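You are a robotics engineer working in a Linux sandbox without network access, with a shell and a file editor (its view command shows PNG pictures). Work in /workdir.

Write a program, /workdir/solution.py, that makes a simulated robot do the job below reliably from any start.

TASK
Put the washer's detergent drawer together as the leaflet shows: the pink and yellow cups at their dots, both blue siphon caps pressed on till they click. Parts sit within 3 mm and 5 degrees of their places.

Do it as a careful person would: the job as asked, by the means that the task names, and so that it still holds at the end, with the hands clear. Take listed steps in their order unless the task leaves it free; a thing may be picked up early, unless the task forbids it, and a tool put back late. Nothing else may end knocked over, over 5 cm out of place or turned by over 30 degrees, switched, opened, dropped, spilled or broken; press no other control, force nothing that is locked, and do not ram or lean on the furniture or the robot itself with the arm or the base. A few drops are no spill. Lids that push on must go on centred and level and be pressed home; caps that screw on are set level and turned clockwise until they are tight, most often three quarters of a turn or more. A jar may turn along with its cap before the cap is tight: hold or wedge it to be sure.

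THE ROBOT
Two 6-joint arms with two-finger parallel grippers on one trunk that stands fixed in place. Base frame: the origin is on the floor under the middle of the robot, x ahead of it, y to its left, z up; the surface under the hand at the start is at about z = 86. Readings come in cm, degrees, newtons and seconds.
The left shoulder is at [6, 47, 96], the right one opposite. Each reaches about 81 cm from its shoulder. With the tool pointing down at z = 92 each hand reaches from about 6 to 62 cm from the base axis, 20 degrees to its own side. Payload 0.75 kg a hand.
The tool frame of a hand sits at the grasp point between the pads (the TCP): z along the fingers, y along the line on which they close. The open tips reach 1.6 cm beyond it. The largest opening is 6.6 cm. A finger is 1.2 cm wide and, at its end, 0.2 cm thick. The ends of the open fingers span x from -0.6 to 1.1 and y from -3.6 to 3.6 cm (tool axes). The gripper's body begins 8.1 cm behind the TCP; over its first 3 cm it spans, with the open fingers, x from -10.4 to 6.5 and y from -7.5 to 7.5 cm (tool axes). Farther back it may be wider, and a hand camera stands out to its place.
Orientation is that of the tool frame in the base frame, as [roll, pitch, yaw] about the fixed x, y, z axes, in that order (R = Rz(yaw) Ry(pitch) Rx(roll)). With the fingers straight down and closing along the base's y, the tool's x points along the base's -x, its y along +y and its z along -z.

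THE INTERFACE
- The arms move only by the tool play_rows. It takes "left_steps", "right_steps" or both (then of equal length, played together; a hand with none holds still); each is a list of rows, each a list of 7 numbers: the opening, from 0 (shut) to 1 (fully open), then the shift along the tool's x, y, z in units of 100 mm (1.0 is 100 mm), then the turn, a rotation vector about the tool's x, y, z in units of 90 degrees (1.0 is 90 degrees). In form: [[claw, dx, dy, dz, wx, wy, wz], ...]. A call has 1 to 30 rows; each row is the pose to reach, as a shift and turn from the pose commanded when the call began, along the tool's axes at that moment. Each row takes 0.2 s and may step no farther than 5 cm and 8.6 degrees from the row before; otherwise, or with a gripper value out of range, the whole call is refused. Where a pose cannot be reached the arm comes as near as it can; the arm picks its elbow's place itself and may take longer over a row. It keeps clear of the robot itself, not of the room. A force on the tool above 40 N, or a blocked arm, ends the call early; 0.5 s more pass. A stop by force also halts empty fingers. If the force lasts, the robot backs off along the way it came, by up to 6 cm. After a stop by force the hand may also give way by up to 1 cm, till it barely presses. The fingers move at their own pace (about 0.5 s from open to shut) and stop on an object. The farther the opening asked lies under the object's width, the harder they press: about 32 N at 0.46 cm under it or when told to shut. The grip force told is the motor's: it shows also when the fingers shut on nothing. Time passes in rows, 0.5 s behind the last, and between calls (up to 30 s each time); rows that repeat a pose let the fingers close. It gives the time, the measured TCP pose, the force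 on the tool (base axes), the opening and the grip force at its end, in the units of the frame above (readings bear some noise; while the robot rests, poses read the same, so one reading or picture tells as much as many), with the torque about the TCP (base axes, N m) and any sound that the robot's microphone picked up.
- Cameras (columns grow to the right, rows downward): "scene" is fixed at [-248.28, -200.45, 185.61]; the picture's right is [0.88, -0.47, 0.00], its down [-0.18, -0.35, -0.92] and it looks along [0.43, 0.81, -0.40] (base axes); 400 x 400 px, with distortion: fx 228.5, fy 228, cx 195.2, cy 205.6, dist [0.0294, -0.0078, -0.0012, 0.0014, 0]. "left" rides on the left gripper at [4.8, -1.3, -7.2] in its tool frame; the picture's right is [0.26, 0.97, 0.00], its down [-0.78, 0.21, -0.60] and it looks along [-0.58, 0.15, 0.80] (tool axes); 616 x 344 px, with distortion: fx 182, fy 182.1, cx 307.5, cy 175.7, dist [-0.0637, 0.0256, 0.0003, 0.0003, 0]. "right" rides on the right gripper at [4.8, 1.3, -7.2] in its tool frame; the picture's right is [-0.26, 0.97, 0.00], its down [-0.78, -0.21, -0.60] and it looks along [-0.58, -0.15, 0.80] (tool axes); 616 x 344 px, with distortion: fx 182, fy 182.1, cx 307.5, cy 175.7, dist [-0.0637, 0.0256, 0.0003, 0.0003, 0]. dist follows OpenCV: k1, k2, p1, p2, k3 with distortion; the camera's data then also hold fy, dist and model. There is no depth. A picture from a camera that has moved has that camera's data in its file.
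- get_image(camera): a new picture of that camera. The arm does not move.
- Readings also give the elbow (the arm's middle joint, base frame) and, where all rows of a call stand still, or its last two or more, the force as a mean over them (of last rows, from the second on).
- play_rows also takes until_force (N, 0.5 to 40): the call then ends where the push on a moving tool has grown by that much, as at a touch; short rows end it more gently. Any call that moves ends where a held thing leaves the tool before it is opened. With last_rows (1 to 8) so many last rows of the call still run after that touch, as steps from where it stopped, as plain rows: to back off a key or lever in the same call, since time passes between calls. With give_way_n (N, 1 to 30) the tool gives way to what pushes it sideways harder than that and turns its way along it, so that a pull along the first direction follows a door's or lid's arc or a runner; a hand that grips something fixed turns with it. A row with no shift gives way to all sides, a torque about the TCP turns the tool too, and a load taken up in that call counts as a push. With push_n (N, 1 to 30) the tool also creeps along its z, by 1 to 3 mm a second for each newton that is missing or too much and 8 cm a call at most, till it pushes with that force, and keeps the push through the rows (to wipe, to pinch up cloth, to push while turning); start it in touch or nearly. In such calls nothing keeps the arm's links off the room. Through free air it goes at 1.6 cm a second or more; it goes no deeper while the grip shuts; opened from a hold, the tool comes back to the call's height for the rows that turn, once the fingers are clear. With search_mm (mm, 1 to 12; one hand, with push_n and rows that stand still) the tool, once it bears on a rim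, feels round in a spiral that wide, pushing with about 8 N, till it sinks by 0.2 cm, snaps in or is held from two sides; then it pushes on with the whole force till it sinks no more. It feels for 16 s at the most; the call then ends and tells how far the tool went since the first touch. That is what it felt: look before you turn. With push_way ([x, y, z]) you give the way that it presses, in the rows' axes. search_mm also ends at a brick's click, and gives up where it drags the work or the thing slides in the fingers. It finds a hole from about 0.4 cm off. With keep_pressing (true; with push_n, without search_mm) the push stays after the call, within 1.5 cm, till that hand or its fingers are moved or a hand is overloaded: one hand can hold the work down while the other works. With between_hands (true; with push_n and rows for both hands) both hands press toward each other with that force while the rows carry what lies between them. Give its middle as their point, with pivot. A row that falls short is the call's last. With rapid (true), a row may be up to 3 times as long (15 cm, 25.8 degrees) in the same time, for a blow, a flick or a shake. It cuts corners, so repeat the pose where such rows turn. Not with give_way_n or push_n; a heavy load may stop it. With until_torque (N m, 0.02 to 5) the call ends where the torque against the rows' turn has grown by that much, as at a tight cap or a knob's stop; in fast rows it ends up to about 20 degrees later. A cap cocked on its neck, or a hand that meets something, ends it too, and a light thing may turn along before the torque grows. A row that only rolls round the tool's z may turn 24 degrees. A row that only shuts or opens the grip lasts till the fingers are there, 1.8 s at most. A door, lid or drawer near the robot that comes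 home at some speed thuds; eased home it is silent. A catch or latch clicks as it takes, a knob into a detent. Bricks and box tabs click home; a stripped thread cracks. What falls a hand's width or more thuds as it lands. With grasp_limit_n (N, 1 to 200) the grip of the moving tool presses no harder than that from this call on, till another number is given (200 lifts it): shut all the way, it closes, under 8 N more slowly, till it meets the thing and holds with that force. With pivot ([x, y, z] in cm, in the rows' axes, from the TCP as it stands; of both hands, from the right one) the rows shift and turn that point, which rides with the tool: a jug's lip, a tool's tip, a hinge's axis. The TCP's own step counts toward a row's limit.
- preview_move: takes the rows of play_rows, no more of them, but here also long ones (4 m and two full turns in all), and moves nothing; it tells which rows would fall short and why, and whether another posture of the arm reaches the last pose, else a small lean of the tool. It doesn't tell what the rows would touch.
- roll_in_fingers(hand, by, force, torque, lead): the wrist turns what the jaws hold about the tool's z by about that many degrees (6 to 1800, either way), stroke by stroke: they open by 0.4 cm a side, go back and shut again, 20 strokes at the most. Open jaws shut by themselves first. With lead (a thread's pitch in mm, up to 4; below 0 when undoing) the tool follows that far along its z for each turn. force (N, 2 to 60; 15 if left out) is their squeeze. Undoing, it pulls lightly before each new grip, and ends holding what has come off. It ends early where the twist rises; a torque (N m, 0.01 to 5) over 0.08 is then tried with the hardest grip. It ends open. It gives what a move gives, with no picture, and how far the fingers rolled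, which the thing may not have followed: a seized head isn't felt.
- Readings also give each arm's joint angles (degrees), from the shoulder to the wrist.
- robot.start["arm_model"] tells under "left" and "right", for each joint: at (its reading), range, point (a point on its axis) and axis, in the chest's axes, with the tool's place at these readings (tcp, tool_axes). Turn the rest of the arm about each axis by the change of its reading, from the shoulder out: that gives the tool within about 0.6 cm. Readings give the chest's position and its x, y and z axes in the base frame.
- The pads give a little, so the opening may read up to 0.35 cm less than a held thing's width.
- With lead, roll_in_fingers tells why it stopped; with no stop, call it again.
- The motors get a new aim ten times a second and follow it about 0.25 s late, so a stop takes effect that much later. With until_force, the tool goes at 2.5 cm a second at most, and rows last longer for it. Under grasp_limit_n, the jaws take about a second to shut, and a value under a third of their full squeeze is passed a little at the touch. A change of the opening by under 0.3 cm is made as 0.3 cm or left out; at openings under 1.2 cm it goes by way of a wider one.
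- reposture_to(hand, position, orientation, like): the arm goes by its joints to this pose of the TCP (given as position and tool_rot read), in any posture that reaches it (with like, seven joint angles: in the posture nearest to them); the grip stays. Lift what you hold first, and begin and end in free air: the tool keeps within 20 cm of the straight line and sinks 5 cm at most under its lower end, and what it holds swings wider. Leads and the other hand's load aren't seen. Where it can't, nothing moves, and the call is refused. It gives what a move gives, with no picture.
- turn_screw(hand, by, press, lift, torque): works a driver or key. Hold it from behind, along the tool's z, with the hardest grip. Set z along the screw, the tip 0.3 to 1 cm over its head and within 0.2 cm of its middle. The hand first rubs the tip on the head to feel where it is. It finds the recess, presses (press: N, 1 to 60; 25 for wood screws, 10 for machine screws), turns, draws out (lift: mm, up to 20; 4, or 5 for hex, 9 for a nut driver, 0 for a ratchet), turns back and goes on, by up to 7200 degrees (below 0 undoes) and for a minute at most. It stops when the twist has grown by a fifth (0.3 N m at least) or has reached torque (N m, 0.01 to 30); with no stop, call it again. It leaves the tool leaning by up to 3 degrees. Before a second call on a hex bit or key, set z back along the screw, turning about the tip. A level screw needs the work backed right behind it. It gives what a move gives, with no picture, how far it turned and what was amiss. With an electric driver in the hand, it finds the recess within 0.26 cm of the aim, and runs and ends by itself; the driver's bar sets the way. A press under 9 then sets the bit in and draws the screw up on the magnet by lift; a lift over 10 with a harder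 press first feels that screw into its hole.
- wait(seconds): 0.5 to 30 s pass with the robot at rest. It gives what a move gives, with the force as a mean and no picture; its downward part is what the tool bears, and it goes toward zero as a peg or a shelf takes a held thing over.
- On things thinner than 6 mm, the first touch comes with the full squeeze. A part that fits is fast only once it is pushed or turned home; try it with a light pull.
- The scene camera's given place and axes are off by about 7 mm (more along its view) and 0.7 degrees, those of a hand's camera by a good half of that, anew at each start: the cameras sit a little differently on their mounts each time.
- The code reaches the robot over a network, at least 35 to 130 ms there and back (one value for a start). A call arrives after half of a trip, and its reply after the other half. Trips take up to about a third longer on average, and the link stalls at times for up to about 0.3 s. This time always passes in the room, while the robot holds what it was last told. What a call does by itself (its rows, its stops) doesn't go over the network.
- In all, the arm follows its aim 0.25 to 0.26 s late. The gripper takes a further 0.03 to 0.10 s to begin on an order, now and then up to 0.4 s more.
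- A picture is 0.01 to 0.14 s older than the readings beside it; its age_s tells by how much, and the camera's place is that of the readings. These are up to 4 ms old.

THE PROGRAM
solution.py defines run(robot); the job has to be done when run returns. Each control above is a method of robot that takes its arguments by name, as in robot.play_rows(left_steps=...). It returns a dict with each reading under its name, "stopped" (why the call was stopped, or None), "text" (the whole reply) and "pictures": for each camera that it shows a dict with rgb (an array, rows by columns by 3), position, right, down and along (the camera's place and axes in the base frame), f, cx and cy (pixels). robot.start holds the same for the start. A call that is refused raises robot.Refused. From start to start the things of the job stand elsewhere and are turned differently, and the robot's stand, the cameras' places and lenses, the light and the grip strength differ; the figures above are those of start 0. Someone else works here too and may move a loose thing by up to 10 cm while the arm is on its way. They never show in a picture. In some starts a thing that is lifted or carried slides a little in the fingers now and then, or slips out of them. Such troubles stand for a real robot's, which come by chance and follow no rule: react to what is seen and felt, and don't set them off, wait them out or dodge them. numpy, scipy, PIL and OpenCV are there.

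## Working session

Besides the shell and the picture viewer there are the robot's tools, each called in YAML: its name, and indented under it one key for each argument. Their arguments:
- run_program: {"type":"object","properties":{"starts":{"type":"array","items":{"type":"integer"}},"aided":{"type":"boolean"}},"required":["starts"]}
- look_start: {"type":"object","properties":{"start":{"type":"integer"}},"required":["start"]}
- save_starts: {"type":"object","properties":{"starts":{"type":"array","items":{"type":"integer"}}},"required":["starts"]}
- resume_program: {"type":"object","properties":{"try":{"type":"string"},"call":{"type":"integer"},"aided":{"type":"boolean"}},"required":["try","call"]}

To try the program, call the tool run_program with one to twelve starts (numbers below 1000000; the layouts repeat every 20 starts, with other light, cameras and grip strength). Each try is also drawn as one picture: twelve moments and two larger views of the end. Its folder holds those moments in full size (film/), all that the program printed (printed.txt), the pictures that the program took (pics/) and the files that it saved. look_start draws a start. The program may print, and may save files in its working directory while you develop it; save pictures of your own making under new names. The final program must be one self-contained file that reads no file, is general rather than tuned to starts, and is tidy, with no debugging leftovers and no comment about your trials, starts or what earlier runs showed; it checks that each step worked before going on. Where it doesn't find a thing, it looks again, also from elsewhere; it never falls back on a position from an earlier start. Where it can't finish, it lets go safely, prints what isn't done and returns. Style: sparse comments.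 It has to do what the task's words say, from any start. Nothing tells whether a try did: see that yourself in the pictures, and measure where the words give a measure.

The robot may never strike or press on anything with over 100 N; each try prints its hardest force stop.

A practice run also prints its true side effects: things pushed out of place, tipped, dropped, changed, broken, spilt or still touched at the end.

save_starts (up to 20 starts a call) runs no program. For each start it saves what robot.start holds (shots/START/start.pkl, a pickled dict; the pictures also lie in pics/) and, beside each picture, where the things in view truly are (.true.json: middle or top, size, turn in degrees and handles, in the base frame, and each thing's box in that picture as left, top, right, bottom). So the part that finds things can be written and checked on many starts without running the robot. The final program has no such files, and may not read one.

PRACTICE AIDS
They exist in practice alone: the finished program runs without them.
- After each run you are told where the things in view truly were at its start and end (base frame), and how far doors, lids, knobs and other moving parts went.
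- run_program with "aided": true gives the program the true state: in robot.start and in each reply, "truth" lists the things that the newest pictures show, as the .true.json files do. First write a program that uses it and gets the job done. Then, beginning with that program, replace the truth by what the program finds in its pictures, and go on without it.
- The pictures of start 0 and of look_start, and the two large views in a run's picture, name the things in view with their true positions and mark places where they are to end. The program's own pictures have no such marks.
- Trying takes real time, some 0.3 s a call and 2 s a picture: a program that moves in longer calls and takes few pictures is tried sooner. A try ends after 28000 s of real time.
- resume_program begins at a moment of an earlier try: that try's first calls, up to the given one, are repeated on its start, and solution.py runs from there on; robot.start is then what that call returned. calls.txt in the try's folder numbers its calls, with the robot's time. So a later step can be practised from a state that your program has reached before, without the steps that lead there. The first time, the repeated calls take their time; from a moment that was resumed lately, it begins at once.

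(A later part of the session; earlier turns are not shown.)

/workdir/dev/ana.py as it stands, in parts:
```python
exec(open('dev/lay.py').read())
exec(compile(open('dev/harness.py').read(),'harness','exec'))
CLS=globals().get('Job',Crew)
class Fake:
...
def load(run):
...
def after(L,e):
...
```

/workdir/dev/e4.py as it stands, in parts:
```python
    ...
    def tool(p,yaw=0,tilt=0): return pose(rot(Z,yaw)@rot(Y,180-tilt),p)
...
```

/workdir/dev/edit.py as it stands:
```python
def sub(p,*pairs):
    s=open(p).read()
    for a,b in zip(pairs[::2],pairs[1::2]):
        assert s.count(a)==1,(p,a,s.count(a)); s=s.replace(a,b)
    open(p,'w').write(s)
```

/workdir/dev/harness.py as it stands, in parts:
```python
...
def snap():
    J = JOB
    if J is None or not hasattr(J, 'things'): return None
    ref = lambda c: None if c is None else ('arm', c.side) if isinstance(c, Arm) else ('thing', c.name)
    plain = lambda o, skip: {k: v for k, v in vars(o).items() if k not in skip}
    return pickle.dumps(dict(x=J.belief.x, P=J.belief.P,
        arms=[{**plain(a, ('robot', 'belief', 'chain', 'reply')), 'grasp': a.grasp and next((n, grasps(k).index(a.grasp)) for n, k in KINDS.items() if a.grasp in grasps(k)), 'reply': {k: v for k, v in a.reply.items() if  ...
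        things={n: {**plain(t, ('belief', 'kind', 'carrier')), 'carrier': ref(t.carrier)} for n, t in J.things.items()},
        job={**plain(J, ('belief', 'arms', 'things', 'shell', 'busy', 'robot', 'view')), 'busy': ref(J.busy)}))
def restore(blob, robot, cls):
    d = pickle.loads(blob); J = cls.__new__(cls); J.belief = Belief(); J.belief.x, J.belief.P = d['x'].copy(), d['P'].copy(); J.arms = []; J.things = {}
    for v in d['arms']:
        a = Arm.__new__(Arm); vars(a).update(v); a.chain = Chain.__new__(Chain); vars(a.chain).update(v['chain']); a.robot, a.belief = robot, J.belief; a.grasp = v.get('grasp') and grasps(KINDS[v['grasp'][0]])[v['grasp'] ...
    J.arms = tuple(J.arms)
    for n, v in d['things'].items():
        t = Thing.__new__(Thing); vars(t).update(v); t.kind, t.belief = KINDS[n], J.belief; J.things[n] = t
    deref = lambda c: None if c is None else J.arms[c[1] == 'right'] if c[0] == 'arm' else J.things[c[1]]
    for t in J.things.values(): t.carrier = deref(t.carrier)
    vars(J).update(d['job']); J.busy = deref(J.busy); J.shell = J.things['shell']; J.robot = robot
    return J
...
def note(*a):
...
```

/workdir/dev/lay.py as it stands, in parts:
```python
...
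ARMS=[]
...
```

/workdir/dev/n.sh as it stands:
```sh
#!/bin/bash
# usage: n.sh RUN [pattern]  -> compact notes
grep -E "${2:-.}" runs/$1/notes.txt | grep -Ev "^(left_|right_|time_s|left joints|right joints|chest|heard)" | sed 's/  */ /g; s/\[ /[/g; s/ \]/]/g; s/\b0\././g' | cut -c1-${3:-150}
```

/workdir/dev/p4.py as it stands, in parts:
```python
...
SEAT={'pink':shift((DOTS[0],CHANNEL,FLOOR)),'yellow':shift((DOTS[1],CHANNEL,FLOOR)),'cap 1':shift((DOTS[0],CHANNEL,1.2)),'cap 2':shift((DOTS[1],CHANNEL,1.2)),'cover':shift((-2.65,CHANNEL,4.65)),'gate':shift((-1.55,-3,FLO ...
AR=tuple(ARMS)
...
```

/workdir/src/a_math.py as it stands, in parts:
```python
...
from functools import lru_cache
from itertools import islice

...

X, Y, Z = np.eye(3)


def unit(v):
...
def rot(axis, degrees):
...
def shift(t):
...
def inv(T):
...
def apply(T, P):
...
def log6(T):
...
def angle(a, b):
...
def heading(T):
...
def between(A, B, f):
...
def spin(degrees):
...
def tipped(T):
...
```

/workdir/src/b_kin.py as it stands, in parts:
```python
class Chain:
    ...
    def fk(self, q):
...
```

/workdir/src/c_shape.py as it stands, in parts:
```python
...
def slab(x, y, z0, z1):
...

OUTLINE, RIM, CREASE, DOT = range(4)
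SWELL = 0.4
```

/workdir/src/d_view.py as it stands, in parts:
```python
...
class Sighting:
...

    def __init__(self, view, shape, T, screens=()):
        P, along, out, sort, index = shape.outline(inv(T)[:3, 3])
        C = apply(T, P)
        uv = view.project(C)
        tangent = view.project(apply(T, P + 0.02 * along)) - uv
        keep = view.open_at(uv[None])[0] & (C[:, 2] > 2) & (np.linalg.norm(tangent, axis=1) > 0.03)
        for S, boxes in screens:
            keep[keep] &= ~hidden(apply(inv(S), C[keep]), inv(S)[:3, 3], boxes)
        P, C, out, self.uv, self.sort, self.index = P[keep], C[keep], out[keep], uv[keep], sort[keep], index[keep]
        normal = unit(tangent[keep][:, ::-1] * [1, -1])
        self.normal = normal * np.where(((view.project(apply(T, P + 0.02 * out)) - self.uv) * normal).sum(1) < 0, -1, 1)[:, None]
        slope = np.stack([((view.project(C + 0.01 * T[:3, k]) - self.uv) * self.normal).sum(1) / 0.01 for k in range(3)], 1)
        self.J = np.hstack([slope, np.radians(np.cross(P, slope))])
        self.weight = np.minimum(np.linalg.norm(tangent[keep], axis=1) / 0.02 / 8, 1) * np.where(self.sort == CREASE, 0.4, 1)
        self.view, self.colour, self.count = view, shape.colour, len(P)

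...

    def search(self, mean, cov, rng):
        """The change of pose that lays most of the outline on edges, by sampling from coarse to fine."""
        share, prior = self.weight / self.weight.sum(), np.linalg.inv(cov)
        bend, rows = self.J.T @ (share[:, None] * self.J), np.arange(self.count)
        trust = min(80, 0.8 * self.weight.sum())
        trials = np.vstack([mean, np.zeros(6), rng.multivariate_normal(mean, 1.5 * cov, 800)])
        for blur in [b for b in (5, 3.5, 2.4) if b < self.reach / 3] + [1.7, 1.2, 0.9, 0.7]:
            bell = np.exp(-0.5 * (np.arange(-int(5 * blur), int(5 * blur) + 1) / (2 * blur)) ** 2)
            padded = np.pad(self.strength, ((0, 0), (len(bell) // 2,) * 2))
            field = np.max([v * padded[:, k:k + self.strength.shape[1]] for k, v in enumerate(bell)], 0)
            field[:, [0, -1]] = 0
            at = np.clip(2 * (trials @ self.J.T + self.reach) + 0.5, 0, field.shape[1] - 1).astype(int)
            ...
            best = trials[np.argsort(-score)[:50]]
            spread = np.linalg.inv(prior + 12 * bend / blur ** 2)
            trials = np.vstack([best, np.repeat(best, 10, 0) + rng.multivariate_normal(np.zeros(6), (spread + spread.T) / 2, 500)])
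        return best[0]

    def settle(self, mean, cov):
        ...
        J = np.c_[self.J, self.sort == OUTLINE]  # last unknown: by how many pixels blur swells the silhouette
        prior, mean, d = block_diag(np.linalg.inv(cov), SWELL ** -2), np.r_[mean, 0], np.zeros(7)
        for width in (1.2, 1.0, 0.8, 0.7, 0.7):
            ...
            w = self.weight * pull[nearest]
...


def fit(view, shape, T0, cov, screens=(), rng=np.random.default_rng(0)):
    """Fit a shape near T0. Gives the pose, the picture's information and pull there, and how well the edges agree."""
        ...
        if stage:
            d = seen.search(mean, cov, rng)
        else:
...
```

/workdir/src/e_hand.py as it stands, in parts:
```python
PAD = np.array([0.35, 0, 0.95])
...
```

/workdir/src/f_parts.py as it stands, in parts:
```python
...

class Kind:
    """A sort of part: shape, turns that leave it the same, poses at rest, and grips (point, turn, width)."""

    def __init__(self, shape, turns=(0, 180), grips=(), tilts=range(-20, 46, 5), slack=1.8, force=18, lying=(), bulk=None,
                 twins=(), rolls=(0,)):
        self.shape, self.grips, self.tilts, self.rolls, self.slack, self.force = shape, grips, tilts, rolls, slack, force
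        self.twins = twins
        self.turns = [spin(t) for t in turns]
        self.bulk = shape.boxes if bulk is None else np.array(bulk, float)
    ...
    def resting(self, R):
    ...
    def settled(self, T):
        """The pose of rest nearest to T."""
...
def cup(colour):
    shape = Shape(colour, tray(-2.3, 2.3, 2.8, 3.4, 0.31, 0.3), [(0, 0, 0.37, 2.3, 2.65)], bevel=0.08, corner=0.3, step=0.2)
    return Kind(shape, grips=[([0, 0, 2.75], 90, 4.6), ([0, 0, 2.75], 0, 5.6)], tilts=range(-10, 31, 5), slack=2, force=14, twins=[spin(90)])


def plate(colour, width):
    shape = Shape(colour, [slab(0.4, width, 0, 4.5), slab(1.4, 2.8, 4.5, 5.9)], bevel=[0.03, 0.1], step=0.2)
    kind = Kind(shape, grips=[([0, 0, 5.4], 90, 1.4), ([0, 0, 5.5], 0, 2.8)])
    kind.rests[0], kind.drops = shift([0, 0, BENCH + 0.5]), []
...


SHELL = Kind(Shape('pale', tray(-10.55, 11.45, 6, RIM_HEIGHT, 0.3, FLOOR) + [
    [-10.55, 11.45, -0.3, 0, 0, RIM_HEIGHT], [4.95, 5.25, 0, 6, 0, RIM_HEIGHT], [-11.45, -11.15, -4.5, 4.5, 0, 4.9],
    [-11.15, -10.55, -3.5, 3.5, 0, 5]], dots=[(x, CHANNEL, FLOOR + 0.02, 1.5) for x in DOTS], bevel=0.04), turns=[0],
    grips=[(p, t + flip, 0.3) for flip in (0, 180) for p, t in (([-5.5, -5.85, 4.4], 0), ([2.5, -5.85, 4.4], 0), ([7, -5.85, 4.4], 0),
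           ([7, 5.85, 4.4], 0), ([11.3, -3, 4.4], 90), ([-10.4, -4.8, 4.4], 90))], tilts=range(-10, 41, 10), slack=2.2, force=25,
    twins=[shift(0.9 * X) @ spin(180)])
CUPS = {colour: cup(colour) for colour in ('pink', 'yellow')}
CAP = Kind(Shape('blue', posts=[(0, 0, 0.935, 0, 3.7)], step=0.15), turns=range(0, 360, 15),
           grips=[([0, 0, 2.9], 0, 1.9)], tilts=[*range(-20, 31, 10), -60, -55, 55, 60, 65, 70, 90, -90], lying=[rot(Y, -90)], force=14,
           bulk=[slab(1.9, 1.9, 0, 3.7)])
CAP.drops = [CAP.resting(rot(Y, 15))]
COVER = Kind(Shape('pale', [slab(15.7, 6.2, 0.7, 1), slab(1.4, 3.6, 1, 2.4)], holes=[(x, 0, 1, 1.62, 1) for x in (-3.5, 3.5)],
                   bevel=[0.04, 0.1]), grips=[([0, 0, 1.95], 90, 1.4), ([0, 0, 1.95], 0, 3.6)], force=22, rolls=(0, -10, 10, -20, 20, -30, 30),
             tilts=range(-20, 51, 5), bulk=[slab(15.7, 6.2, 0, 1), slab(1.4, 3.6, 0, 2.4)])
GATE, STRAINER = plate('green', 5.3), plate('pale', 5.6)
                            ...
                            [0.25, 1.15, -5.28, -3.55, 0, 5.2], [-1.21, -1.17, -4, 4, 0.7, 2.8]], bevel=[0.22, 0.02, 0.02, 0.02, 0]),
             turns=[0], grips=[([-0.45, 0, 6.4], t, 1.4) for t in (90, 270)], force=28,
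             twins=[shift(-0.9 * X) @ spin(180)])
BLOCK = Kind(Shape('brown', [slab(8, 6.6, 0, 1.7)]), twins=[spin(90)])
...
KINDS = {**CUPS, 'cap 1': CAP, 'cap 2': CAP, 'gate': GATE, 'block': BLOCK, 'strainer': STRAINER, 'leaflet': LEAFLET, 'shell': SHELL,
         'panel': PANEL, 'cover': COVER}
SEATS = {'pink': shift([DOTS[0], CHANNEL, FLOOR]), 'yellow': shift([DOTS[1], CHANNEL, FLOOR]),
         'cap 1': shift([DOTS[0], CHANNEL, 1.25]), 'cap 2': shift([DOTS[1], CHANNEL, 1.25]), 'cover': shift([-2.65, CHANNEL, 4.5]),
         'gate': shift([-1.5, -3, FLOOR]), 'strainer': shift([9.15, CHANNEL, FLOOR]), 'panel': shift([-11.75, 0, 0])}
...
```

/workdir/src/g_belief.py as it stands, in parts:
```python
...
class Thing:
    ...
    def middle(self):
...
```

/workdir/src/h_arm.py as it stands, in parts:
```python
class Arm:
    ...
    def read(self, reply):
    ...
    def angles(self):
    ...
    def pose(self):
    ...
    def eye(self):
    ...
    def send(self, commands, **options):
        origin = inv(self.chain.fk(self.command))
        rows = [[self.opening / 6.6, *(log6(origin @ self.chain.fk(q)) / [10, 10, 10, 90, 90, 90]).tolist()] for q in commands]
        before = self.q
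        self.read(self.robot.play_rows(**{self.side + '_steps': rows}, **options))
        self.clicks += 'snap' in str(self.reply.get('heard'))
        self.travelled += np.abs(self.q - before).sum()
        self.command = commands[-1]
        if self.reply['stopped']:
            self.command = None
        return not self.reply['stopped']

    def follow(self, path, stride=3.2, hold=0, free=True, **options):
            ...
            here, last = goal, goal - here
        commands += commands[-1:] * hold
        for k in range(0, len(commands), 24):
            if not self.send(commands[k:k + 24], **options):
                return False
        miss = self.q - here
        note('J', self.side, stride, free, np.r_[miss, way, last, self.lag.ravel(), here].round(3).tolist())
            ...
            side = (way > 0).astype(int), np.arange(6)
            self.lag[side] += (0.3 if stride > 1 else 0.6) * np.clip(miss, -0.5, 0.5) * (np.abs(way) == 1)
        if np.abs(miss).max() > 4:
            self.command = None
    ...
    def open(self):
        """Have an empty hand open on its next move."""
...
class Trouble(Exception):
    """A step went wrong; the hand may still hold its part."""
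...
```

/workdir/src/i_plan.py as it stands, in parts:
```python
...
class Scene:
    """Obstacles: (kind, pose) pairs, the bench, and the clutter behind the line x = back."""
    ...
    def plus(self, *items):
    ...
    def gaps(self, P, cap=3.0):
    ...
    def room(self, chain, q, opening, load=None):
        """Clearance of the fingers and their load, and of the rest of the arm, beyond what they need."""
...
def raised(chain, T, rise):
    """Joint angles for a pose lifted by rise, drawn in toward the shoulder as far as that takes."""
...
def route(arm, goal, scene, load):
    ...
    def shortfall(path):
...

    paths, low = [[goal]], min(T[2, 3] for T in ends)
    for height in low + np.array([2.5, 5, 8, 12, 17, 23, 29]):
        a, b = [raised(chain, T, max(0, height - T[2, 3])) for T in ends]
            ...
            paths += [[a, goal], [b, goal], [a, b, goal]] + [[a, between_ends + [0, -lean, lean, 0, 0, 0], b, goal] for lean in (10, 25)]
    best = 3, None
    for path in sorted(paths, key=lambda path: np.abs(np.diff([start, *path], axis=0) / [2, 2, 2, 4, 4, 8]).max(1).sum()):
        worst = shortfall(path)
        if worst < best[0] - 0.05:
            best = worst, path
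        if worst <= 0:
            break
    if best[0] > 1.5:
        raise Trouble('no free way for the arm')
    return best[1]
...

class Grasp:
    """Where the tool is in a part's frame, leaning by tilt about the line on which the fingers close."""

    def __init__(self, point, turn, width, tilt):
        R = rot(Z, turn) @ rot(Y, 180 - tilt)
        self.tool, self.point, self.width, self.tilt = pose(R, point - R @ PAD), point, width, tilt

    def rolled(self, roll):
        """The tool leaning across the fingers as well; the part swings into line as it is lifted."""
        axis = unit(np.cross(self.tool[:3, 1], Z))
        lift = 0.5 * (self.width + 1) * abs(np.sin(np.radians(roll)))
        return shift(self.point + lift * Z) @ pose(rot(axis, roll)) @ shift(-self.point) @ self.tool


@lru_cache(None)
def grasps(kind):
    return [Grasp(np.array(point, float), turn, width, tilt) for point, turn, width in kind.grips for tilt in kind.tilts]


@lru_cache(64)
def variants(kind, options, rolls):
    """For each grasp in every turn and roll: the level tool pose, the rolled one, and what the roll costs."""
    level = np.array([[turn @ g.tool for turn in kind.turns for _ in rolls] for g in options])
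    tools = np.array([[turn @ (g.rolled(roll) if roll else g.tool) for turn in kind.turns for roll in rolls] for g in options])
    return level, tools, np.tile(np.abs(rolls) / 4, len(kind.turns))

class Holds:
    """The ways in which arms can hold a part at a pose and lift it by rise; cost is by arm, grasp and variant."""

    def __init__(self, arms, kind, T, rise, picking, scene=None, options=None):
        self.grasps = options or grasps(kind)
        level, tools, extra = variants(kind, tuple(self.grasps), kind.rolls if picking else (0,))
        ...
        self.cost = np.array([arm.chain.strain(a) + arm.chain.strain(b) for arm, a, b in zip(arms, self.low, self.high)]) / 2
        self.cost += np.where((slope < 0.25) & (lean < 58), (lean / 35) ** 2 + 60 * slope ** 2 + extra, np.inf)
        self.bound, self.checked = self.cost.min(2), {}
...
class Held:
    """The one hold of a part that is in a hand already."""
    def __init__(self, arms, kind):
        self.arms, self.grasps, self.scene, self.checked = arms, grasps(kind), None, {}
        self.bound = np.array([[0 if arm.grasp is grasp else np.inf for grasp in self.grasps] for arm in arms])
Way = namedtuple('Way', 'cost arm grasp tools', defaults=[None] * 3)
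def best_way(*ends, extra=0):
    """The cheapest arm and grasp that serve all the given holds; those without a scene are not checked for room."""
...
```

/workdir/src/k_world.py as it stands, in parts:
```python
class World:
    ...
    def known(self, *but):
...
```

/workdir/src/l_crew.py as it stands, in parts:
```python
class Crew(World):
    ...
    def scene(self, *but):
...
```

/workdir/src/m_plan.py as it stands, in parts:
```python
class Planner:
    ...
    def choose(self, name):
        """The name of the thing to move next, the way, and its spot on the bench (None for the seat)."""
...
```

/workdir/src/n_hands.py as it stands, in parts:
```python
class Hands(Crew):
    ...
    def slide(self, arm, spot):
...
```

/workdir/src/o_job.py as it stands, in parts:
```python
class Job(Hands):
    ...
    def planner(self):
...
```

```bash
cd /workdir && export OMP_NUM_THREADS=1 && python3 - <<'E'
exec(open('dev/edit.py').read())
sub('src/d_view.py','0.4 ** -2','SWELL ** -2')
sub('src/c_shape.py','OUTLINE, RIM, CREASE, DOT = range(4)','OUTLINE, RIM, CREASE, DOT = range(4)\nSWELL = 0.4')
E
(python3 dev/replay.py v=pan v=cov v=gat 015_start1 014_start5 > /tmp/a 2>&1 & python3 dev/replay.py v=pan v=cov v=gat x=SWELL=0.01 015_start1 014_start5 >/tmp/b 2>&1; wait); paste <(grep ^start /tmp/a | sed 's/  */ /g' | cut -c1-85) <(grep ^start /tmp/b | sed 's/  */ /g' | cut -d' ' -f5-) | sed 's/\b0\././g' | awk 'NR%2==1'; tail -1 /tmp/a; tail -1 /tmp/b
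```

```text
	.71/.71 tilt .0/0 dz -.03 
	.65/.65 tilt .0/0 dz -.03 
	.58/.57 tilt .4/0 dz .05 
	.55/.54 tilt 4.6/5 dz .01 [ .12 -.12 -.04]
	.56/.57 tilt .4/0 dz .09 [ .01 -.05 .05]
	.58/.58 tilt .4/0 dz -.12 
	.63/.61 tilt .1/0 dz .05 
	.55/.54 tilt 1.8/1 dz .08 
	.61/.61 tilt 7.0/7 dz -.18 [ .19 .06 -.23]
	.62/.63 tilt .5/2 dz -.35 [ .27 .03 -.4 ]
	.54/.51 tilt .2/1 dz -.64 [ .32 -. -.7 ]
	.58/.58 tilt .4/0 dz .01 
	.44/.42 tilt .5/0 dz .01 
	.43/.56 tilt .6/0 dz .06 
	.33/.47 tilt 6.6/7 dz .36 [-.04 -.4 .37]
	.34/.48 tilt 6.6/7 dz .29 [-.04 -.42 .3 ]
	.37/.49 tilt .3/2 dz .27 [ .01 -.35 .28]
	.47/.48 tilt 1.3/2 dz .22 [-.02 .12 .22]
	.54/.61 tilt .3/0 dz -.07 
	.64/.40 tilt .4/0 dz -.06 
	.56/.38 tilt .3/1 dz -.01 
	.59/.50 tilt 6.1/5 dz .02 [ .16 -.07 .01]
	.61/.52 tilt 4.8/4 dz .12 [. .1 .12]
	.57/.50 tilt .9/0 dz .10 [.13 .09 .09]
	.42/.47 tilt .0/0 dz .04 
	.44/.49 tilt .0/0 dz .03 
	.46/.47 tilt 2.5/0 dz -.02 
	.47/.47 tilt 6.8/9 dz -.10 [ .16 -.12 -.11]
	.46/.47 tilt 7.0/9 dz -.11 [ .08 -.11 -.11]
	.50/.53 tilt .8/3 dz -.12 [ .26 -.1 -.12]
	.57/.57 tilt 2.1/2 dz -.07 [ .29 -.01 -.08]
	.55/.51 tilt 1.0/0 dz .39 
	.53/.48 tilt .7/0 dz .42 
	.55/.53 tilt 1.4/1 dz .42 
	.51/.47 tilt 6.0/6 dz .28 [-.04 .13 .26]
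	.54/.59 tilt 1.6/2 dz .22 [-.08 .14 .2 ]
	.58/.58 tilt 1.5/2 dz .14 [-.05 .1 .11]
TypeError: 'NoneType' object is not subscriptable
cap/bench 0.80>0.64 cap/hand 0.73>0.52 cap/seat 0.73>0.67 cov/bench 0.65>0.54 cov/hand 0.57>0.48 cov/seat 0.56>0.53 gat/bench 0.47>0.42 gat/hand 0.50>0.42 gat/seat 0.64>0.59 pan/bench 0.52>0.43 pan/hand 0.48>0.33 pan/seat 0.63>0.59 pin/bench 0.63>0.43 pin/hand 0.55>0.31 pin/seat 0.64>0.44 she/bench 0.52>0.32 str/bench 0.43>0.36 str/hand 0.51>0.44 str/seat 0.54>0.53 yel/bench 0.44>0.33 yel/hand 0.50>0.39 yel/seat 0.58>0.40
```

```bash
cd /workdir && tail -8 /tmp/a | cut -c1-200; grep -E "^start" /tmp/b | grep -E "panel|gate" | grep start1 | sed 's/  */ /g; s/\b0\././g'; python3 dev/rel.py pan 015_start1 | sed 's/  */ /g; s/\b0\././g'
```

```text
                                                  ~~~~~~~~~~~~~^^^^^^^^^^^^^^^^^^^
  File "/workdir/src/g_belief.py", line 92, in doubt
    self.belief.fade(self.slot, keep, self.scatter(*sigmas))
                                      ~~~~~~~~~~~~^^^^^^^^^
  File "/workdir/src/g_belief.py", line 79, in scatter
    R, t = self.base[:3, :3], self.base[:3, 3]
           ~~~~~~~~~^^^^^^^^
TypeError: 'NoneType' object is not subscriptable
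start1 342 gate take .65/.64 tilt .0/0 dz .05 
start1 344 gate take .63/.61 tilt .1/0 dz .05 
start1 346 gate place .57/.57 tilt .1/0 dz .05 
start1 349 gate advanc .55/.54 tilt 1.8/1 dz .08 
start1 352 gate place .62/.63 tilt .4/1 dz -.21 [ .21 .05 -.27]
start1 354 gate insert .61/.61 tilt 7.0/7 dz -.18 [ .19 .06 -.23]
start1 356 gate <genex .62/.62 tilt 7.5/8 dz -.33 [ .23 -.04 -.39]
start1 358 gate <genex .62/.63 tilt .5/2 dz -.35 [ .27 .03 -.4 ]
start1 360 gate <genex .50/.51 tilt .3/1 dz -.28 [ .19 -.04 -.34]
start1 362 gate <genex .54/.51 tilt .2/1 dz -.64 [ .32 -. -.7 ]
start1 366 gate advanc .59/.59 tilt .9/0 dz -.31 
start1 423 panel take .58/.58 tilt .4/0 dz .01 
start1 425 panel take .49/.64 tilt .4/0 dz .01 
start1 427 panel place .44/.42 tilt .5/0 dz .01 
start1 429 panel place .43/.40 tilt .5/0 dz .01 
start1 432 panel advanc .43/.56 tilt .6/0 dz .06 
start1 435 panel place .36/.47 tilt 1.2/2 dz .22 [-.02 -.49 .22]
start1 437 panel insert .33/.47 tilt 6.6/7 dz .36 [-.04 -.4 .37]
start1 439 panel insert .36/.48 tilt 6.6/7 dz .34 [-.02 -.38 .36]
start1 441 panel insert .34/.48 tilt 6.6/7 dz .29 [-.04 -.42 .3 ]
start1 443 panel <genex .35/.48 tilt 6.3/7 dz .37 [-.1 -.34 .38]
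start1 445 panel <genex .37/.49 tilt .3/2 dz .27 [ .01 -.35 .28]
start1 447 panel <genex .48/.49 tilt 1.3/2 dz .22 [-.09 .04 .22]
start1 449 panel <genex .47/.48 tilt 1.3/2 dz .22 [-.02 .12 .22]
start1 453 panel advanc .67/.65 tilt 2.1/1 dz .07 
015_start1 435 panel fit_in believed [-11.79 -.03 10.73] true [-11.71 .03 10.6 ] tilt .2 2
015_start1 437 panel go believed [-11.8 .76 9.13] true [-11.71 .74 8.9 ] tilt 5.3 7
015_start1 439 panel go believed [-11.78 .67 9.13] true [-11.73 .64 8.9 ] tilt 5.3 7
015_start1 441 panel go believed [-11.8 .63 9.18] true [-11.73 .64 9. ] tilt 5.4 7
015_start1 443 panel go believed [-11.74 .78 8.47] true [-11.61 .72 8.2 ] tilt 5.4 7
015_start1 445 panel go believed [-11.72 .06 7.32] true [-11.71 .03 7.1 ] tilt .4 2
015_start1 447 panel go believed [-11.8 .11 5.39] true [-11.7 .13 5.3 ] tilt .5 2
015_start1 449 panel go believed [-11.86 .03 3.72] true [-11.82 -.06 3.6 ] tilt .6 2
```

```bash
cd /workdir && cat dev/p4.py; dev/n.sh 015_start4 "PLAN|TROUBLE|LOCATE" | tail -14; dev/n.sh 015_start2 "PLAN|TROUBLE|LOCATE|END" | tail -12
```

```text
exec(open('dev/lay.py').read())
import multiprocessing as mp
SEAT={'pink':shift((DOTS[0],CHANNEL,FLOOR)),'yellow':shift((DOTS[1],CHANNEL,FLOOR)),'cap 1':shift((DOTS[0],CHANNEL,1.2)),'cap 2':shift((DOTS[1],CHANNEL,1.2)),'cover':shift((-2.65,CHANNEL,4.65)),'gate':shift((-1.55,-3,FLOOR)),'strainer':shift((9.15,CHANNEL,FLOOR)),'panel':shift((-11.75,0,0))}
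AR=tuple(ARMS)
def one(s):
    Lo=layout(s); t0=time.time()
    if s==2: Lo['cover']=(COVER,at(56.6,-8.8,-89))
    loose={n.replace('cap','cap '):T for n,(k,T) in Lo.items()}
    P=np.vstack([apply(T,k.skin) for n,(k,T) in Lo.items() if n!='leaflet']); field=(P[:,0].min(),P[:,0].max(),P[:,1].min(),P[:,1].max()+5)
    seated={}; out=f'{s:2d}'
    for n in SEAT:
        if n not in loose: continue
        out+=f' |{n[:2]}'
        for k in range(5):
            try: m,w,G=Planner(AR,loose,seated,{k:v for k,v in SEAT.items() if k not in seated},field).choose(n)
            except Trouble: out+=' FAIL'; break
            tl=angle(w.tools[1][:3,2],-Z)
            if G is None: out+=f' {w.arm.side[0]}{w.cost:.1f}/{tl:.0f}'; break
            out+=f' [{m[:2]} {w.arm.side[0]}{w.cost:.0f}'+(f' {G[0,3]:.0f},{G[1,3]:.0f},{heading(G):.0f}' if m=='shell' else '')+']'; loose[m]=KINDS[m].settled(G)
        del loose[n]; seated[n]=SEAT[n]
    return out+f' t{time.time()-t0:.0f}'
if __name__=='__main__':
    with mp.Pool(2) as p:
        for o in p.imap(one,range(20) if len(sys.argv)<2 else map(int,sys.argv[1].split(','))): print(o)
[224] PLAN cover cover 7.10 right 40 3.60 None
[225] TROUBLE no free way for the arm
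[225] PLAN cover cover 7.10 right 40 3.60 None
[225] TROUBLE no free way for the arm
[225] PLAN cover cover 7.10 right 40 3.60 None
[225] TROUBLE no free way for the arm
[225] PLAN cover cover 7.10 right 40 3.60 None
[225] TROUBLE no free way for the arm
[225] PLAN cover cover 7.10 right 40 3.60 None
[225] TROUBLE no free way for the arm
[225] PLAN cover cover 7.10 right 40 3.60 None
[225] TROUBLE no free way for the arm
[225] PLAN cover cover 7.10 right 40 3.60 None
[225] TROUBLE no free way for the arm
[49] PLAN yellow yellow 1.91 left 20 4.60 None
[82] END cap 1 -1 51.01 1.00
[82] PLAN cap 1 cap 1 .92 left -90 1.90 [36.06 2.35]
[103] END cap 1 -1 54.41 .36
[103] PLAN cap 1 cap 1 4.02 left 70 1.90 [36.83 10.95]
[124] PLAN cap 1 cap 1 .54 left 10 1.90 None
[165] END cap 2 -1 52.56 1.00
[165] TROUBLE no way to handle the cap 2
[168] END cap 2 1 54.06 1.01
[168] TROUBLE no way to handle the cap 2
[171] END cap 2 1 53.76 1.01
[171] TROUBLE no way to handle the cap 2
```

```bash
cd /workdir && export OMP_NUM_THREADS=1 && cat > dev/q9.py <<'E'
exec(open('dev/ana.py').read())
L=load('015_start4'); J=restore(L[-1]['state'],Fake(),CLS)
m,w,s=J.planner().choose('cover'); arm=w.arm; sc=J.scene(); print(m,w.cost,arm.side,w.grasp.tilt,w.tools[0][:3,3].round(1),J.field, arm.angles().round(), J.busy and J.busy.side)
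for r in (0,3,6,8,11,15):
    q=raised(arm.chain,w.tools[0],r); print(r,q.round(),arm.chain.fk(q)[:3,3].round(1),np.round(sc.room(arm.chain,q,6.6),2),np.round(sc.room(arm.chain,q,4.5),2))
print(np.round(sc.room(arm.chain,arm.angles(),6.6),2), J.things['leaflet'].pose()[:3,3].round(), heading(J.things['leaflet'].pose()))
L=load('015_start2'); J=restore(L[-1]['state'],Fake(),CLS)
for t in J.known(): print(t.name,t.middle().round(1),t.pose()[:3,2].round(2),round(heading(t.pose())))
E
python3 dev/q9.py
```

```text
cover 7.102563501670061 right 40 [ 58.5 -13.2  88.9] (np.float64(34.82506411138341), np.float64(66.94287295739551), np.float64(-16.831139799830975), np.float64(36.67914054633463)) [ 25. -22.  89.   0. 114.  -0.] None
0 [ 39.  39.  73. -35.  39.  56.] [ 58.5 -13.2  88.9] [0.19 0.18] [0.09 0.18]
3 [ 39.  37.  71. -32.  42.  52.] [ 58.5 -13.2  91.9] [2.24 2.05] [1.74 2.05]
6 [ 39.  35.  68. -30.  46.  49.] [ 58.5 -13.2  94.9] [2.95 1.08] [2.95 1.08]
8 [ 39.  34.  66. -28.  49.  47.] [ 58.5 -13.2  96.9] [2.77 0.08] [2.94 0.08]
11 [ 39.  33.  62. -26.  53.  44.] [ 58.5 -13.2  99.9] [ 1.28 -1.12] [ 1.71 -1.12]
15 [ 39.  33.  54. -24.  60.  40.] [ 58.5 -13.2 103.9] [ 0.19 -0.94] [ 1.23 -0.94]
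[2.95 2.4 ] [ 39. -41.  87.] -1.2478386460124915
pink [55.3 19.7 88.2] [0.   0.03 1.  ] -91
yellow [55.2 12.9 88.1] [-0.  0.  1.] -91
cap 1 [55.3 19.8 89.2] [-0.  0.  1.] -91
cap 2 [41.   1.1 86.9] [-0.6 -0.8 -0. ] -127
gate [ 39.4 -10.   89.4] [-0.  0.  1.] 97
block [ 39.5 -12.2  86.8] [-0.  0.  1.] 95
strainer [ 39.8 -14.6  89.4] [-0.  0.  1.] 95
leaflet [ 53.6 -44.   95.3] [0.5  0.   0.87] 0
shell [52.4 13.7 88.7] [-0.  0.  1.] -91
panel [ 48.7 -11.3  89.5] [-0.  0.  1.] -8
cover [56.9 -8.9 87.2] [0. 0. 1.] 91
```

```bash
cd /workdir && export OMP_NUM_THREADS=1 && python3 - <<'E'
exec(open('dev/edit.py').read())
sub('src/h_arm.py','''        origin = inv(self.chain.fk(self.command))
        rows = [[self.opening / 6.6, *(log6(origin @ self.chain.fk(q)) / [10, 10, 10, 90, 90, 90]).tolist()] for q in commands]
        before = self.q
        self.read(self.robot.play_rows(**{self.side + '_steps': rows}, **options))
        self.clicks += 'snap' in str(self.reply.get('heard'))
        self.travelled += np.abs(self.q - before).sum()
        self.command = commands[-1]
        if self.reply['stopped']:
            self.command = None
        return not self.reply['stopped']
''','''        """Play commanded joint angles, in rows and calls of lawful size; tells whether they ran to the end."""
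        steps = [self.command]
        for q in commands:
            d = log6(inv(self.chain.fk(steps[-1])) @ self.chain.fk(q))
            steps += list(np.linspace(steps[-1], q, int(max(np.linalg.norm(d[:3]) / 4, np.linalg.norm(d[3:]) / 6.5)) + 2)[1:])
        for k in range(1, len(steps), 24):
            origin, before, self.command = inv(self.chain.fk(steps[k - 1])), self.q, None
            rows = [[self.opening / 6.6, *(log6(origin @ self.chain.fk(q)) / [10, 10, 10, 90, 90, 90]).tolist()] for q in steps[k:k + 24]]
            try:
                self.read(self.robot.play_rows(**{self.side + '_steps': rows}, **options))
            except self.robot.Refused:
                note('REFUSED')
                return False
            self.clicks += 'snap' in str(self.reply.get('heard'))
            self.travelled += np.abs(self.q - before).sum()
            if self.reply['stopped']:
                return False
        self.command = steps[-1]
        return True
''','''        commands += commands[-1:] * hold
        for k in range(0, len(commands), 24):
            if not self.send(commands[k:k + 24], **options):
                return False
''','''        if not self.send(commands + commands[-1:] * hold, **options):
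            return False
''','''            self.lag[side] += (0.3 if stride > 1 else 0.6) * np.clip(miss, -0.5, 0.5) * (np.abs(way) == 1)
''','''            learnt = (0.3 if stride > 1 else 0.6) * np.clip(miss, -0.5, 0.5) * (np.abs(way) == 1)
            self.lag[side] = np.clip(self.lag[side] + learnt, -0.8, 0.8)
''')
# grasps move into the parts file
s=open('src/i_plan.py').read(); a=s.index('class Grasp:'); b=s.index('@lru_cache(64)')
open('src/i_plan.py','w').write(s[:a]+s[b:])
sub('src/f_parts.py','''class Kind:
    """A sort of part: shape, turns that leave it the same, poses at rest, and grips (point, turn, width)."""

    def __init__(self, shape, turns=(0, 180), grips=(), tilts=range(-20, 46, 5), slack=1.8, force=18, lying=(), bulk=None,
                 twins=(), rolls=(0,)):
        self.shape, self.grips, self.tilts, self.rolls, self.slack, self.force = shape, grips, tilts, rolls, slack, force
        self.twins = twins
''','''class Grasp:
    """Where the tool is in a part's frame, leaning by tilt about the line on which the fingers close."""

    def __init__(self, point, turn, width, tilt, twist=0, shallow=0):
        R = rot(Z, turn) @ rot(Y, 180 - tilt) @ rot(Z, twist)
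        self.point, self.width, self.tilt = np.array(point, float), width, tilt
        self.tool = pose(R, self.point - R @ (PAD + shallow * Z))

    def rolled(self, roll):
        """The tool leaning across the fingers as well; the part swings into line as it is lifted."""
        axis = unit(np.cross(self.tool[:3, 1], Z))
        lift = 0.5 * (self.width + 1) * abs(np.sin(np.radians(roll)))
        return shift(self.point + lift * Z) @ pose(rot(axis, roll)) @ shift(-self.point) @ self.tool


def fan(grips, tilts=range(-20, 46, 5), **options):
    return [Grasp(*grip, tilt, **options) for grip in grips for tilt in tilts]


class Kind:
    """A sort of part: its shape, the turns that leave it the same, its grasps, its poses at rest and its look-alike poses."""

    def __init__(self, shape, grasps=(), turns=(0, 180), slack=1.8, force=18, lying=(), bulk=None, twins=(), rolls=(0,)):
        self.shape, self.grasps, self.rolls, self.slack, self.force, self.twins = shape, grasps, rolls, slack, force, twins
''','''    return Kind(shape, grips=[([0, 0, 2.75], 90, 4.6), ([0, 0, 2.75], 0, 5.6)], tilts=range(-10, 31, 5), slack=2, force=14, twins=[spin(90)])
''','''    return Kind(shape, fan([([0, 0, 2.75], 90, 4.6), ([0, 0, 2.75], 0, 5.6)], range(-10, 31, 5)), slack=2, force=14, twins=[spin(90)])
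''','''Kind(shape, grips=[([0, 0, 5.4], 90, 1.4), ([0, 0, 5.5], 0, 2.8)])''','''Kind(shape, fan([([0, 0, 5.4], 90, 1.4), ([0, 0, 5.5], 0, 2.8)]))''',
'''bevel=0.04), turns=[0],
    grips=[(p, t + flip, 0.3) for flip in (0, 180) for p, t in (([-5.5, -5.85, 4.4], 0), ([2.5, -5.85, 4.4], 0), ([7, -5.85, 4.4], 0),
           ([7, 5.85, 4.4], 0), ([11.3, -3, 4.4], 90), ([-10.4, -4.8, 4.4], 90))], tilts=range(-10, 41, 10), slack=2.2, force=25,
    twins=[shift(0.9 * X) @ spin(180)])''','''bevel=0.04),
    fan([([x, y, 4.4], turn + flip, 0.3) for flip in (0, 180) for x, y, turn in (
        (-5.5, -5.85, 0), (2.5, -5.85, 0), (7, -5.85, 0), (7, 5.85, 0), (11.3, -3, 90), (-10.4, -4.8, 90))], range(-10, 41, 10)),
    turns=[0], slack=2.2, force=25, twins=[shift(0.9 * X) @ spin(180)])''',
'''step=0.15), turns=range(0, 360, 15),
           grips=[([0, 0, 2.9], 0, 1.9)], tilts=[*range(-20, 31, 10), -60, -55, 55, 60, 65, 70, 90, -90], lying=[rot(Y, -90)], force=14,
           bulk=[slab(1.9, 1.9, 0, 3.7)])
CAP.drops = [CAP.resting(rot(Y, 15))]''','''step=0.15),
           fan([([0, 0, 2.9], 0, 1.9)], range(-20, 31, 10)) + [Grasp([0, 0, 1.85], 0, 3.7, 90, twist, 0.2) for twist in (90, -90)] +
           fan([([0, 0, 2.9], 0, 1.9)], [50, 55, 60, 65, 70, 90, 110, -50, -55, -70, -90, -110], shallow=0.2),
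           turns=range(0, 360, 15), lying=[rot(Y, -90)], force=14, bulk=[slab(1.9, 1.9, 0, 3.7)])
CAP.drops = [CAP.resting(rot(Y, 8))]''',
'''bevel=[0.04, 0.1]), grips=[([0, 0, 1.95], 90, 1.4), ([0, 0, 1.95], 0, 3.6)], force=22, rolls=(0, -10, 10, -20, 20, -30, 30),
             tilts=range(-20, 51, 5), bulk=''','''bevel=[0.04, 0.1]), fan([([0, 0, 1.95], 90, 1.4), ([0, 0, 1.95], 0, 3.6)], range(-20, 51, 5)),
             force=22, rolls=(0, -10, 10, -20, 20, -30, 30), bulk=''',
'''             turns=[0], grips=[([-0.45, 0, 6.4], t, 1.4) for t in (90, 270)], force=28,
             twins=''','''             fan([([-0.45, 0, 6.4], turn, 1.4) for turn in (90, 270)]), turns=[0], force=28, twins=''')
sub('src/i_plan.py','scene=None, options=None):\n        self.grasps = options or grasps(kind)','scene=None, options=None):\n        self.grasps = options or kind.grasps',
"self.arms, self.grasps, self.scene, self.checked = arms, grasps(kind), None, {}","self.arms, self.grasps, self.scene, self.checked = arms, kind.grasps, None, {}",
"        self.cost += np.where((slope < 0.25) & (lean < 58), (lean","        self.cost += np.where((slope < 0.25) & (lean < np.where(self.tools[..., 2, 0] > 0, 50, 61)), (lean",
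'''    best = 3, None
    for path in sorted(paths, key=lambda path: np.abs(np.diff([start, *path], axis=0) / [2, 2, 2, 4, 4, 8]).max(1).sum()):
        worst = shortfall(path)
        if worst < best[0] - 0.05:
            best = worst, path
        if worst <= 0:
            break
    if best[0] > 1.5:
''','''    paths.sort(key=lambda path: np.abs(np.diff([start, *path], axis=0) / [2, 2, 2, 4, 4, 8]).max(1).sum())
    best = 3, None
    for path in chain_of(paths, roundabout()):
        worst = shortfall(path)
        if worst < best[0] - 0.05:
            best = worst, path
        if worst <= 0:
            break
    if best[0] > 1.5:
''','''    paths, low = [[goal]], min(T[2, 3] for T in ends)
''','''    def roundabout():
        for _ in range(400):
            vias = [raised(chain, shift(RNG.normal(0, RNG.choice([2, 6, 12]), 3) * [1, 1, 0]) @ T, RNG.uniform(0, 16)) for T in ends]
            if best[0] > 0.6 and all(q is not None for q in vias):
                yield [*vias, goal]

    paths, low = [[goal]], min(T[2, 3] for T in ends)
''')
sub('src/a_math.py','from itertools import islice','from itertools import chain as chain_of, islice','X, Y, Z = np.eye(3)\n','X, Y, Z = np.eye(3)\nRNG = np.random.default_rng(0)\n')
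sub('src/d_view.py','def search(self, mean, cov, rng):','def search(self, mean, cov):','np.zeros(6), rng.multi','np.zeros(6), RNG.multi','0) + rng.multi','0) + RNG.multi',', screens=(), rng=np.random.default_rng(0)):',', screens=()):','seen.search(mean, cov, rng)','seen.search(mean, cov)')
s=open('dev/harness.py').read().replace("grasps(k).index(a.grasp)","k.grasps.index(a.grasp)").replace("in grasps(k))","in k.grasps)").replace("grasps(KINDS[v['grasp'][0]])[v['grasp'][1]]","KINDS[v['grasp'][0]].grasps[oldgrasp(d,*v['grasp'])]").replace("def restore(","""def oldgrasp(d,n,k):
    if 'penalty' in d['job'] or not n.startswith('cap') or k<6: return k
    return next(i for i,g in enumerate(CAP.grasps) if g.width<2 and g.tilt==[-55,-55,55,60,65,70,90,-90][k-6])
def restore(""")
open('dev/harness.py','w').write(s)
E
cat > src/m_plan.py <<'E'


class Planner:
    """Chooses the next pick and place: a part to its seat, or else a move that makes that easier."""
    EASY, HARD, DETOUR = 6.5, 20, 10

    def __init__(self, arms, loose, seated, seats, field, penalty, held=None):
        """loose holds poses on the bench by name; seated and the open seats are in the shell's frame."""
        self.arms, self.loose, self.seated, self.seats, self.field = arms, loose, seated, seats, field
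        self.penalty, self.held, self.memo = penalty, held, {}

    def scene(self, state, *but):
        poses = dict(state)
        if 'shell' not in but:
            poses.update({n: state['shell'] @ T for n, T in self.seated.items()})
        return Scene([(KINDS[n], T) for n, T in poses.items() if n not in but and T is not self.loose.get(self.held)], self.field[1])

    def holds(self, name, T, rise, picking, state, but=()):
        """Holds of a thing at T; checked for room among state, if that is given."""
        if name == self.held and T is self.loose[name]:
            return Held(self.arms, KINDS[name])
        key = name, T.tobytes(), picking, but
        if state is self.loose and key in self.memo:
            return self.memo[key]
        scene = state and self.scene(state, name, *but)
        if state and name == 'shell':
            scene = scene.plus(*[(KINDS[n], T @ seat) for n, seat in self.seated.items()])
        found = Holds(self.arms, KINDS[name], T, rise, picking, scene)
        if self.held and name == 'shell':
            found.bound[[bool(arm.grasp) for arm in self.arms]] = np.inf
        if state is self.loose:
            self.memo[key] = found
        return found

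    def seating(self, name, state, check, mover=None):
        """The way from a part's place to its seat. Unless check is set, room is only checked where mover does not matter."""
        T, seat = state[name], state['shell'] @ self.seats[name]
        if check:
            ends = self.holds(name, T, 3, True, state), self.holds(name, seat, 6, False, state)
        else:
            ends = (self.holds(name, T, 3, True, None if mover == name else self.loose, (mover,)),
                    self.holds(name, seat, 6, False, None if mover == 'shell' else self.loose, (mover,)))
        return best_way(*ends, extra=self.penalty[name])

    def handling(self, name):
        """What it costs, in a state, to pick a part up so that it can be stood somewhere."""
        standing = [self.holds(name, T, 3, False, None).bound for T in self.spots(name, KINDS[name].drops, 40)]
        extra = self.penalty[name] + (np.min(standing, 0) if standing else 0)
        return lambda state, check: best_way(self.holds(name, state[name], 3, True, state if check else None), extra=extra).cost

    def later(self, name, state):
        others = [n for n in self.seats if n != name and n in state and tipped(state[n]) < 30]
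        return sum(min(self.DETOUR, self.seating(n, state, False, 'shell').cost) for n in others)

    def spots(self, name, rests, count):
        """Free poses on the bench; for the shell, those to which it can slide."""
        kind, here, scene = KINDS[name], self.loose[name], self.scene(self.loose, name)
        x0, x1, y0, y1 = self.field
        sliding = kind is SHELL
        close = min(1.0, scene.gaps(apply(here, kind.skin)).min() - 0.1) if sliding else 0
        for _ in range(25 * count * bool(rests)):
            T = shift([RNG.uniform(x0, x1), RNG.uniform(y0, y1), 0]) @ spin(RNG.uniform(0, 360)) @ rests[RNG.integers(len(rests))]
            P = apply(T, kind.skin)
            if P[:, 0].min() < x0 - 3 * sliding or P[:, 0].max() > x1 or sliding and angle(T[:3, 0], here[:3, 0]) > 140:
                continue
            if scene.gaps(P).min() > (1.5 if sliding else 2.5) and (not sliding or all(
                    scene.gaps(apply(between(here, T, f), kind.skin)).min() > close for f in np.linspace(0.1, 0.9, 9))):
                yield T
                count -= 1
                if not count:
                    return

    def detour(self, mover, rests, after, fee):
        """The best spot for mover, by the cost of taking it there and of what comes after: (total, mover, way, spot)."""
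        here, kind = self.loose[mover], KINDS[mover]
        pick = self.holds(mover, here, 3, True, self.loose)

        def total(T, check):
            way = best_way(pick, self.holds(mover, T, 3, False, self.loose if check else None), extra=self.penalty[mover] * (mover != self.held))
            if way.cost == np.inf:
                return np.inf,
            far = np.linalg.norm((T - here)[:3, 3]) / 40
            return fee + 0.6 * way.cost + far + after({**self.loose, mover: kind.settled(T)}, check), mover, way, T

        best = np.inf,
        if best_way(pick).cost < np.inf:
            for bound, T in sorted(((total(T, False)[0], T) for T in self.spots(mover, rests, 300)), key=first)[:60]:
                if bound < best[0] - 0.3:
                    best = min(best, total(T, True), key=first)
        return best

    def choose(self, name, blind=False):
        """The thing to move next, the way, and its spot on the bench (None for the seat). A blind cap is only laid down anew."""
        kind, loose = KINDS[name], self.loose
        if self.held not in (None, name):
            return self.best([self.detour(self.held, KINDS[self.held].rests[::-1], lambda state, check: 0, 0)], self.held)
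        way = Way(np.inf) if blind else self.seating(name, loose, True)
        options = [(way.cost, name, way, None)]
        if way.cost > self.EASY and not blind:
            options.append(self.detour(name, kind.drops, lambda state, check: self.seating(name, state, check, name).cost, 5))
            options.append(self.detour('shell', SHELL.drops, lambda state, check: self.seating(name, state, check, 'shell').cost +
                                       self.later(name, state), 3 - self.later(name, loose)))
        if min(options, key=first)[0] > self.HARD:
            handling = self.handling(name)
            now = np.inf if blind or self.held else handling(loose, True)
            near = [n for n in loose if n in ('shell', *self.seats) and np.linalg.norm((loose[n] - loose[name])[:3, 3]) < 25]
            for other in [name] if self.held else near:
                lying = tipped(loose[other]) > 30
                option = self.detour(other, KINDS[other].rests[1:] if lying else KINDS[other].drops, handling, 3 * (other != name))
                if option[0] < now - 1:
                    options.append((option[0] + self.HARD - 8, *option[1:]))
        return self.best(options, name)

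    @staticmethod
    def best(options, name):
        best = min(options, key=first)
        if best[0] == np.inf:
            raise Trouble(f'no way to handle the {name}')
        return best[1:]
E
python3 - <<'E'
exec(open('dev/edit.py').read())
sub('dev/p4.py',"if k not in seated},field)","if k not in seated},field,{k:0 for k in KINDS})","SEAT={'pink'","FLIP=len(sys.argv)>2\nSEAT={'pink'","AR=tuple(ARMS)","AR=tuple(ARMS); SEAT=SEATS\nfor a in AR: a.grasp=None",
"    P=np.vstack([apply(T,k.skin)","    for n in loose:\n        if FLIP and n[:3]=='cap' and tipped(loose[n])>45: loose[n]=CAP.settled(loose[n]@shift(3.7*Z)@pose(rot(Y,180)))\n    P=np.vstack([apply(T,k.skin)",
"if m=='shell' else '')","if m=='shell' else f' {w.grasp.tilt}'+'e'*(w.grasp.width==3.7))","range(20) if len(sys.argv)<2 else","range(20) if len(sys.argv)<2 or sys.argv[1]=='all' else")
E
time python3 dev/p4.py | sed 's/|pi [lr][0-5]\.[0-9]*\/[0-9]* //; s/|ye [lr][0-5]\.[0-9]*\/[0-9]* //; s/|\(co\|ga\|st\|pa\) [lr][0-4]\.[0-9]*\/[0-9]* //g'
```

```text
 0 |ca l5.7/50 |ca l5.2/50 |co [sh l0 35,7,84] r3.5/20 |st r7.5/40 t7
 1 |ca [ca l4 -55] l0.0/0 |ca [ca l4 -55] l0.0/0 t13
 2 |ca [sh l0 45,22,-0] l4.7/50 |ca l5.4/50 |co [co r4 -20] l0.4/5 |st [sh l0 40,8,76] l5.6/45 t13
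 3 |ca [ca l4 60] l0.0/0 |ca [ca r0 -90] l5.6/50 |co [co r1 5] l0.1/0 |st r5.1/40 t22
 4 |ye [sh l0 49,25,-42] l0.4/0 |ca l5.2/50 |ca l0.7/20 |co [co r3 25] l0.2/0 |ga [sh l0 44,11,-42] r3.2/35 |st r6.3/45 |pa l6.0/40 t12
 5 |ca l0.0/0 |ca [sh l1 45,8,16] l5.8/50 |co [sh l0 30,10,83] r1.3/20 t9
 6 |ca [ca r0 -90] l6.2/50 |ca [ca r5 -55] l1.0/20 |co [co r1 10] l1.4/20 |ga l5.4/45 |pa [sh l0 40,3,-29] r1.8/25 t27
 7 |ca l8.4/50 |ca r6.1/55 |co r5.4/30 t4
 8 |ca l5.4/50 |ca [sh l0 36,7,-38] [ca r4 -55] l0.0/0 |co [sh l1 33,3,71] r0.5/10 t14
 9 |ca [sh l0 35,23,8] l4.7/50 |ca [ca r0 90] l4.9/50 |co [sh l0 28,5,86] r0.7/5 t21
10 |ca [sh l0 37,10,-66] l5.3/50 |ca [ca r0 90] l5.3/55 |co [sh l0 35,10,57] [sh l0 35,8,63] r4.3/15 t25
11 |ca l5.8/50 |ca l5.4/50 |co [sh l0 37,22,-1] [co r3 -20] l0.1/0 |pa l5.0/40 t9
12 |ca [ca l0 90e] [sh l0 47,8,-88] l5.2/50 |ca l5.1/50 |co FAIL |pa [pa r1 15] l0.7/5 t21
13 |ca l5.5/50 |ca l5.3/50 |co [sh l0 30,3,-88] r2.2/20 |pa [sh l1 37,6,38] r0.2/0 t7
14 |ye [sh l0 45,6,-78] l2.2/20 |ca [ca l0 -90] l5.1/50 |ca [ca r0 -90] l4.9/50 |co [sh l1 39,0,174] r1.3/10 t31
15 |ca l0.0/0 |ca [ca r0 -90] l5.3/50 |co [sh l1 37,7,50] r6.4/25 |st l5.4/45 t12
16 |ca l0.0/0 |ca [sh l0 32,14,-90] l7.0/55 |co [sh l0 36,3,23] r2.1/20 |st l6.1/40 t13
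17 |ca [sh l0 36,22,-17] l4.8/50 |ca [ca r0 -90] l4.7/50 |co [sh l0 35,4,18] r2.3/20 |st l5.1/40 t21
18 |ca l0.0/0 |ca [ca l8 65] l0.3/10 |co [pa l5 40] [sh l0 44,19,-58] l9.0/45 t25
19 |ca [ca l0 90e] l5.5/50 |ca [sh l0 50,29,-24] l4.9/50 |co [co r6 45] l0.2/5 t16
real	2m45.739s
user	5m15.586s
sys	0m0.296s
```

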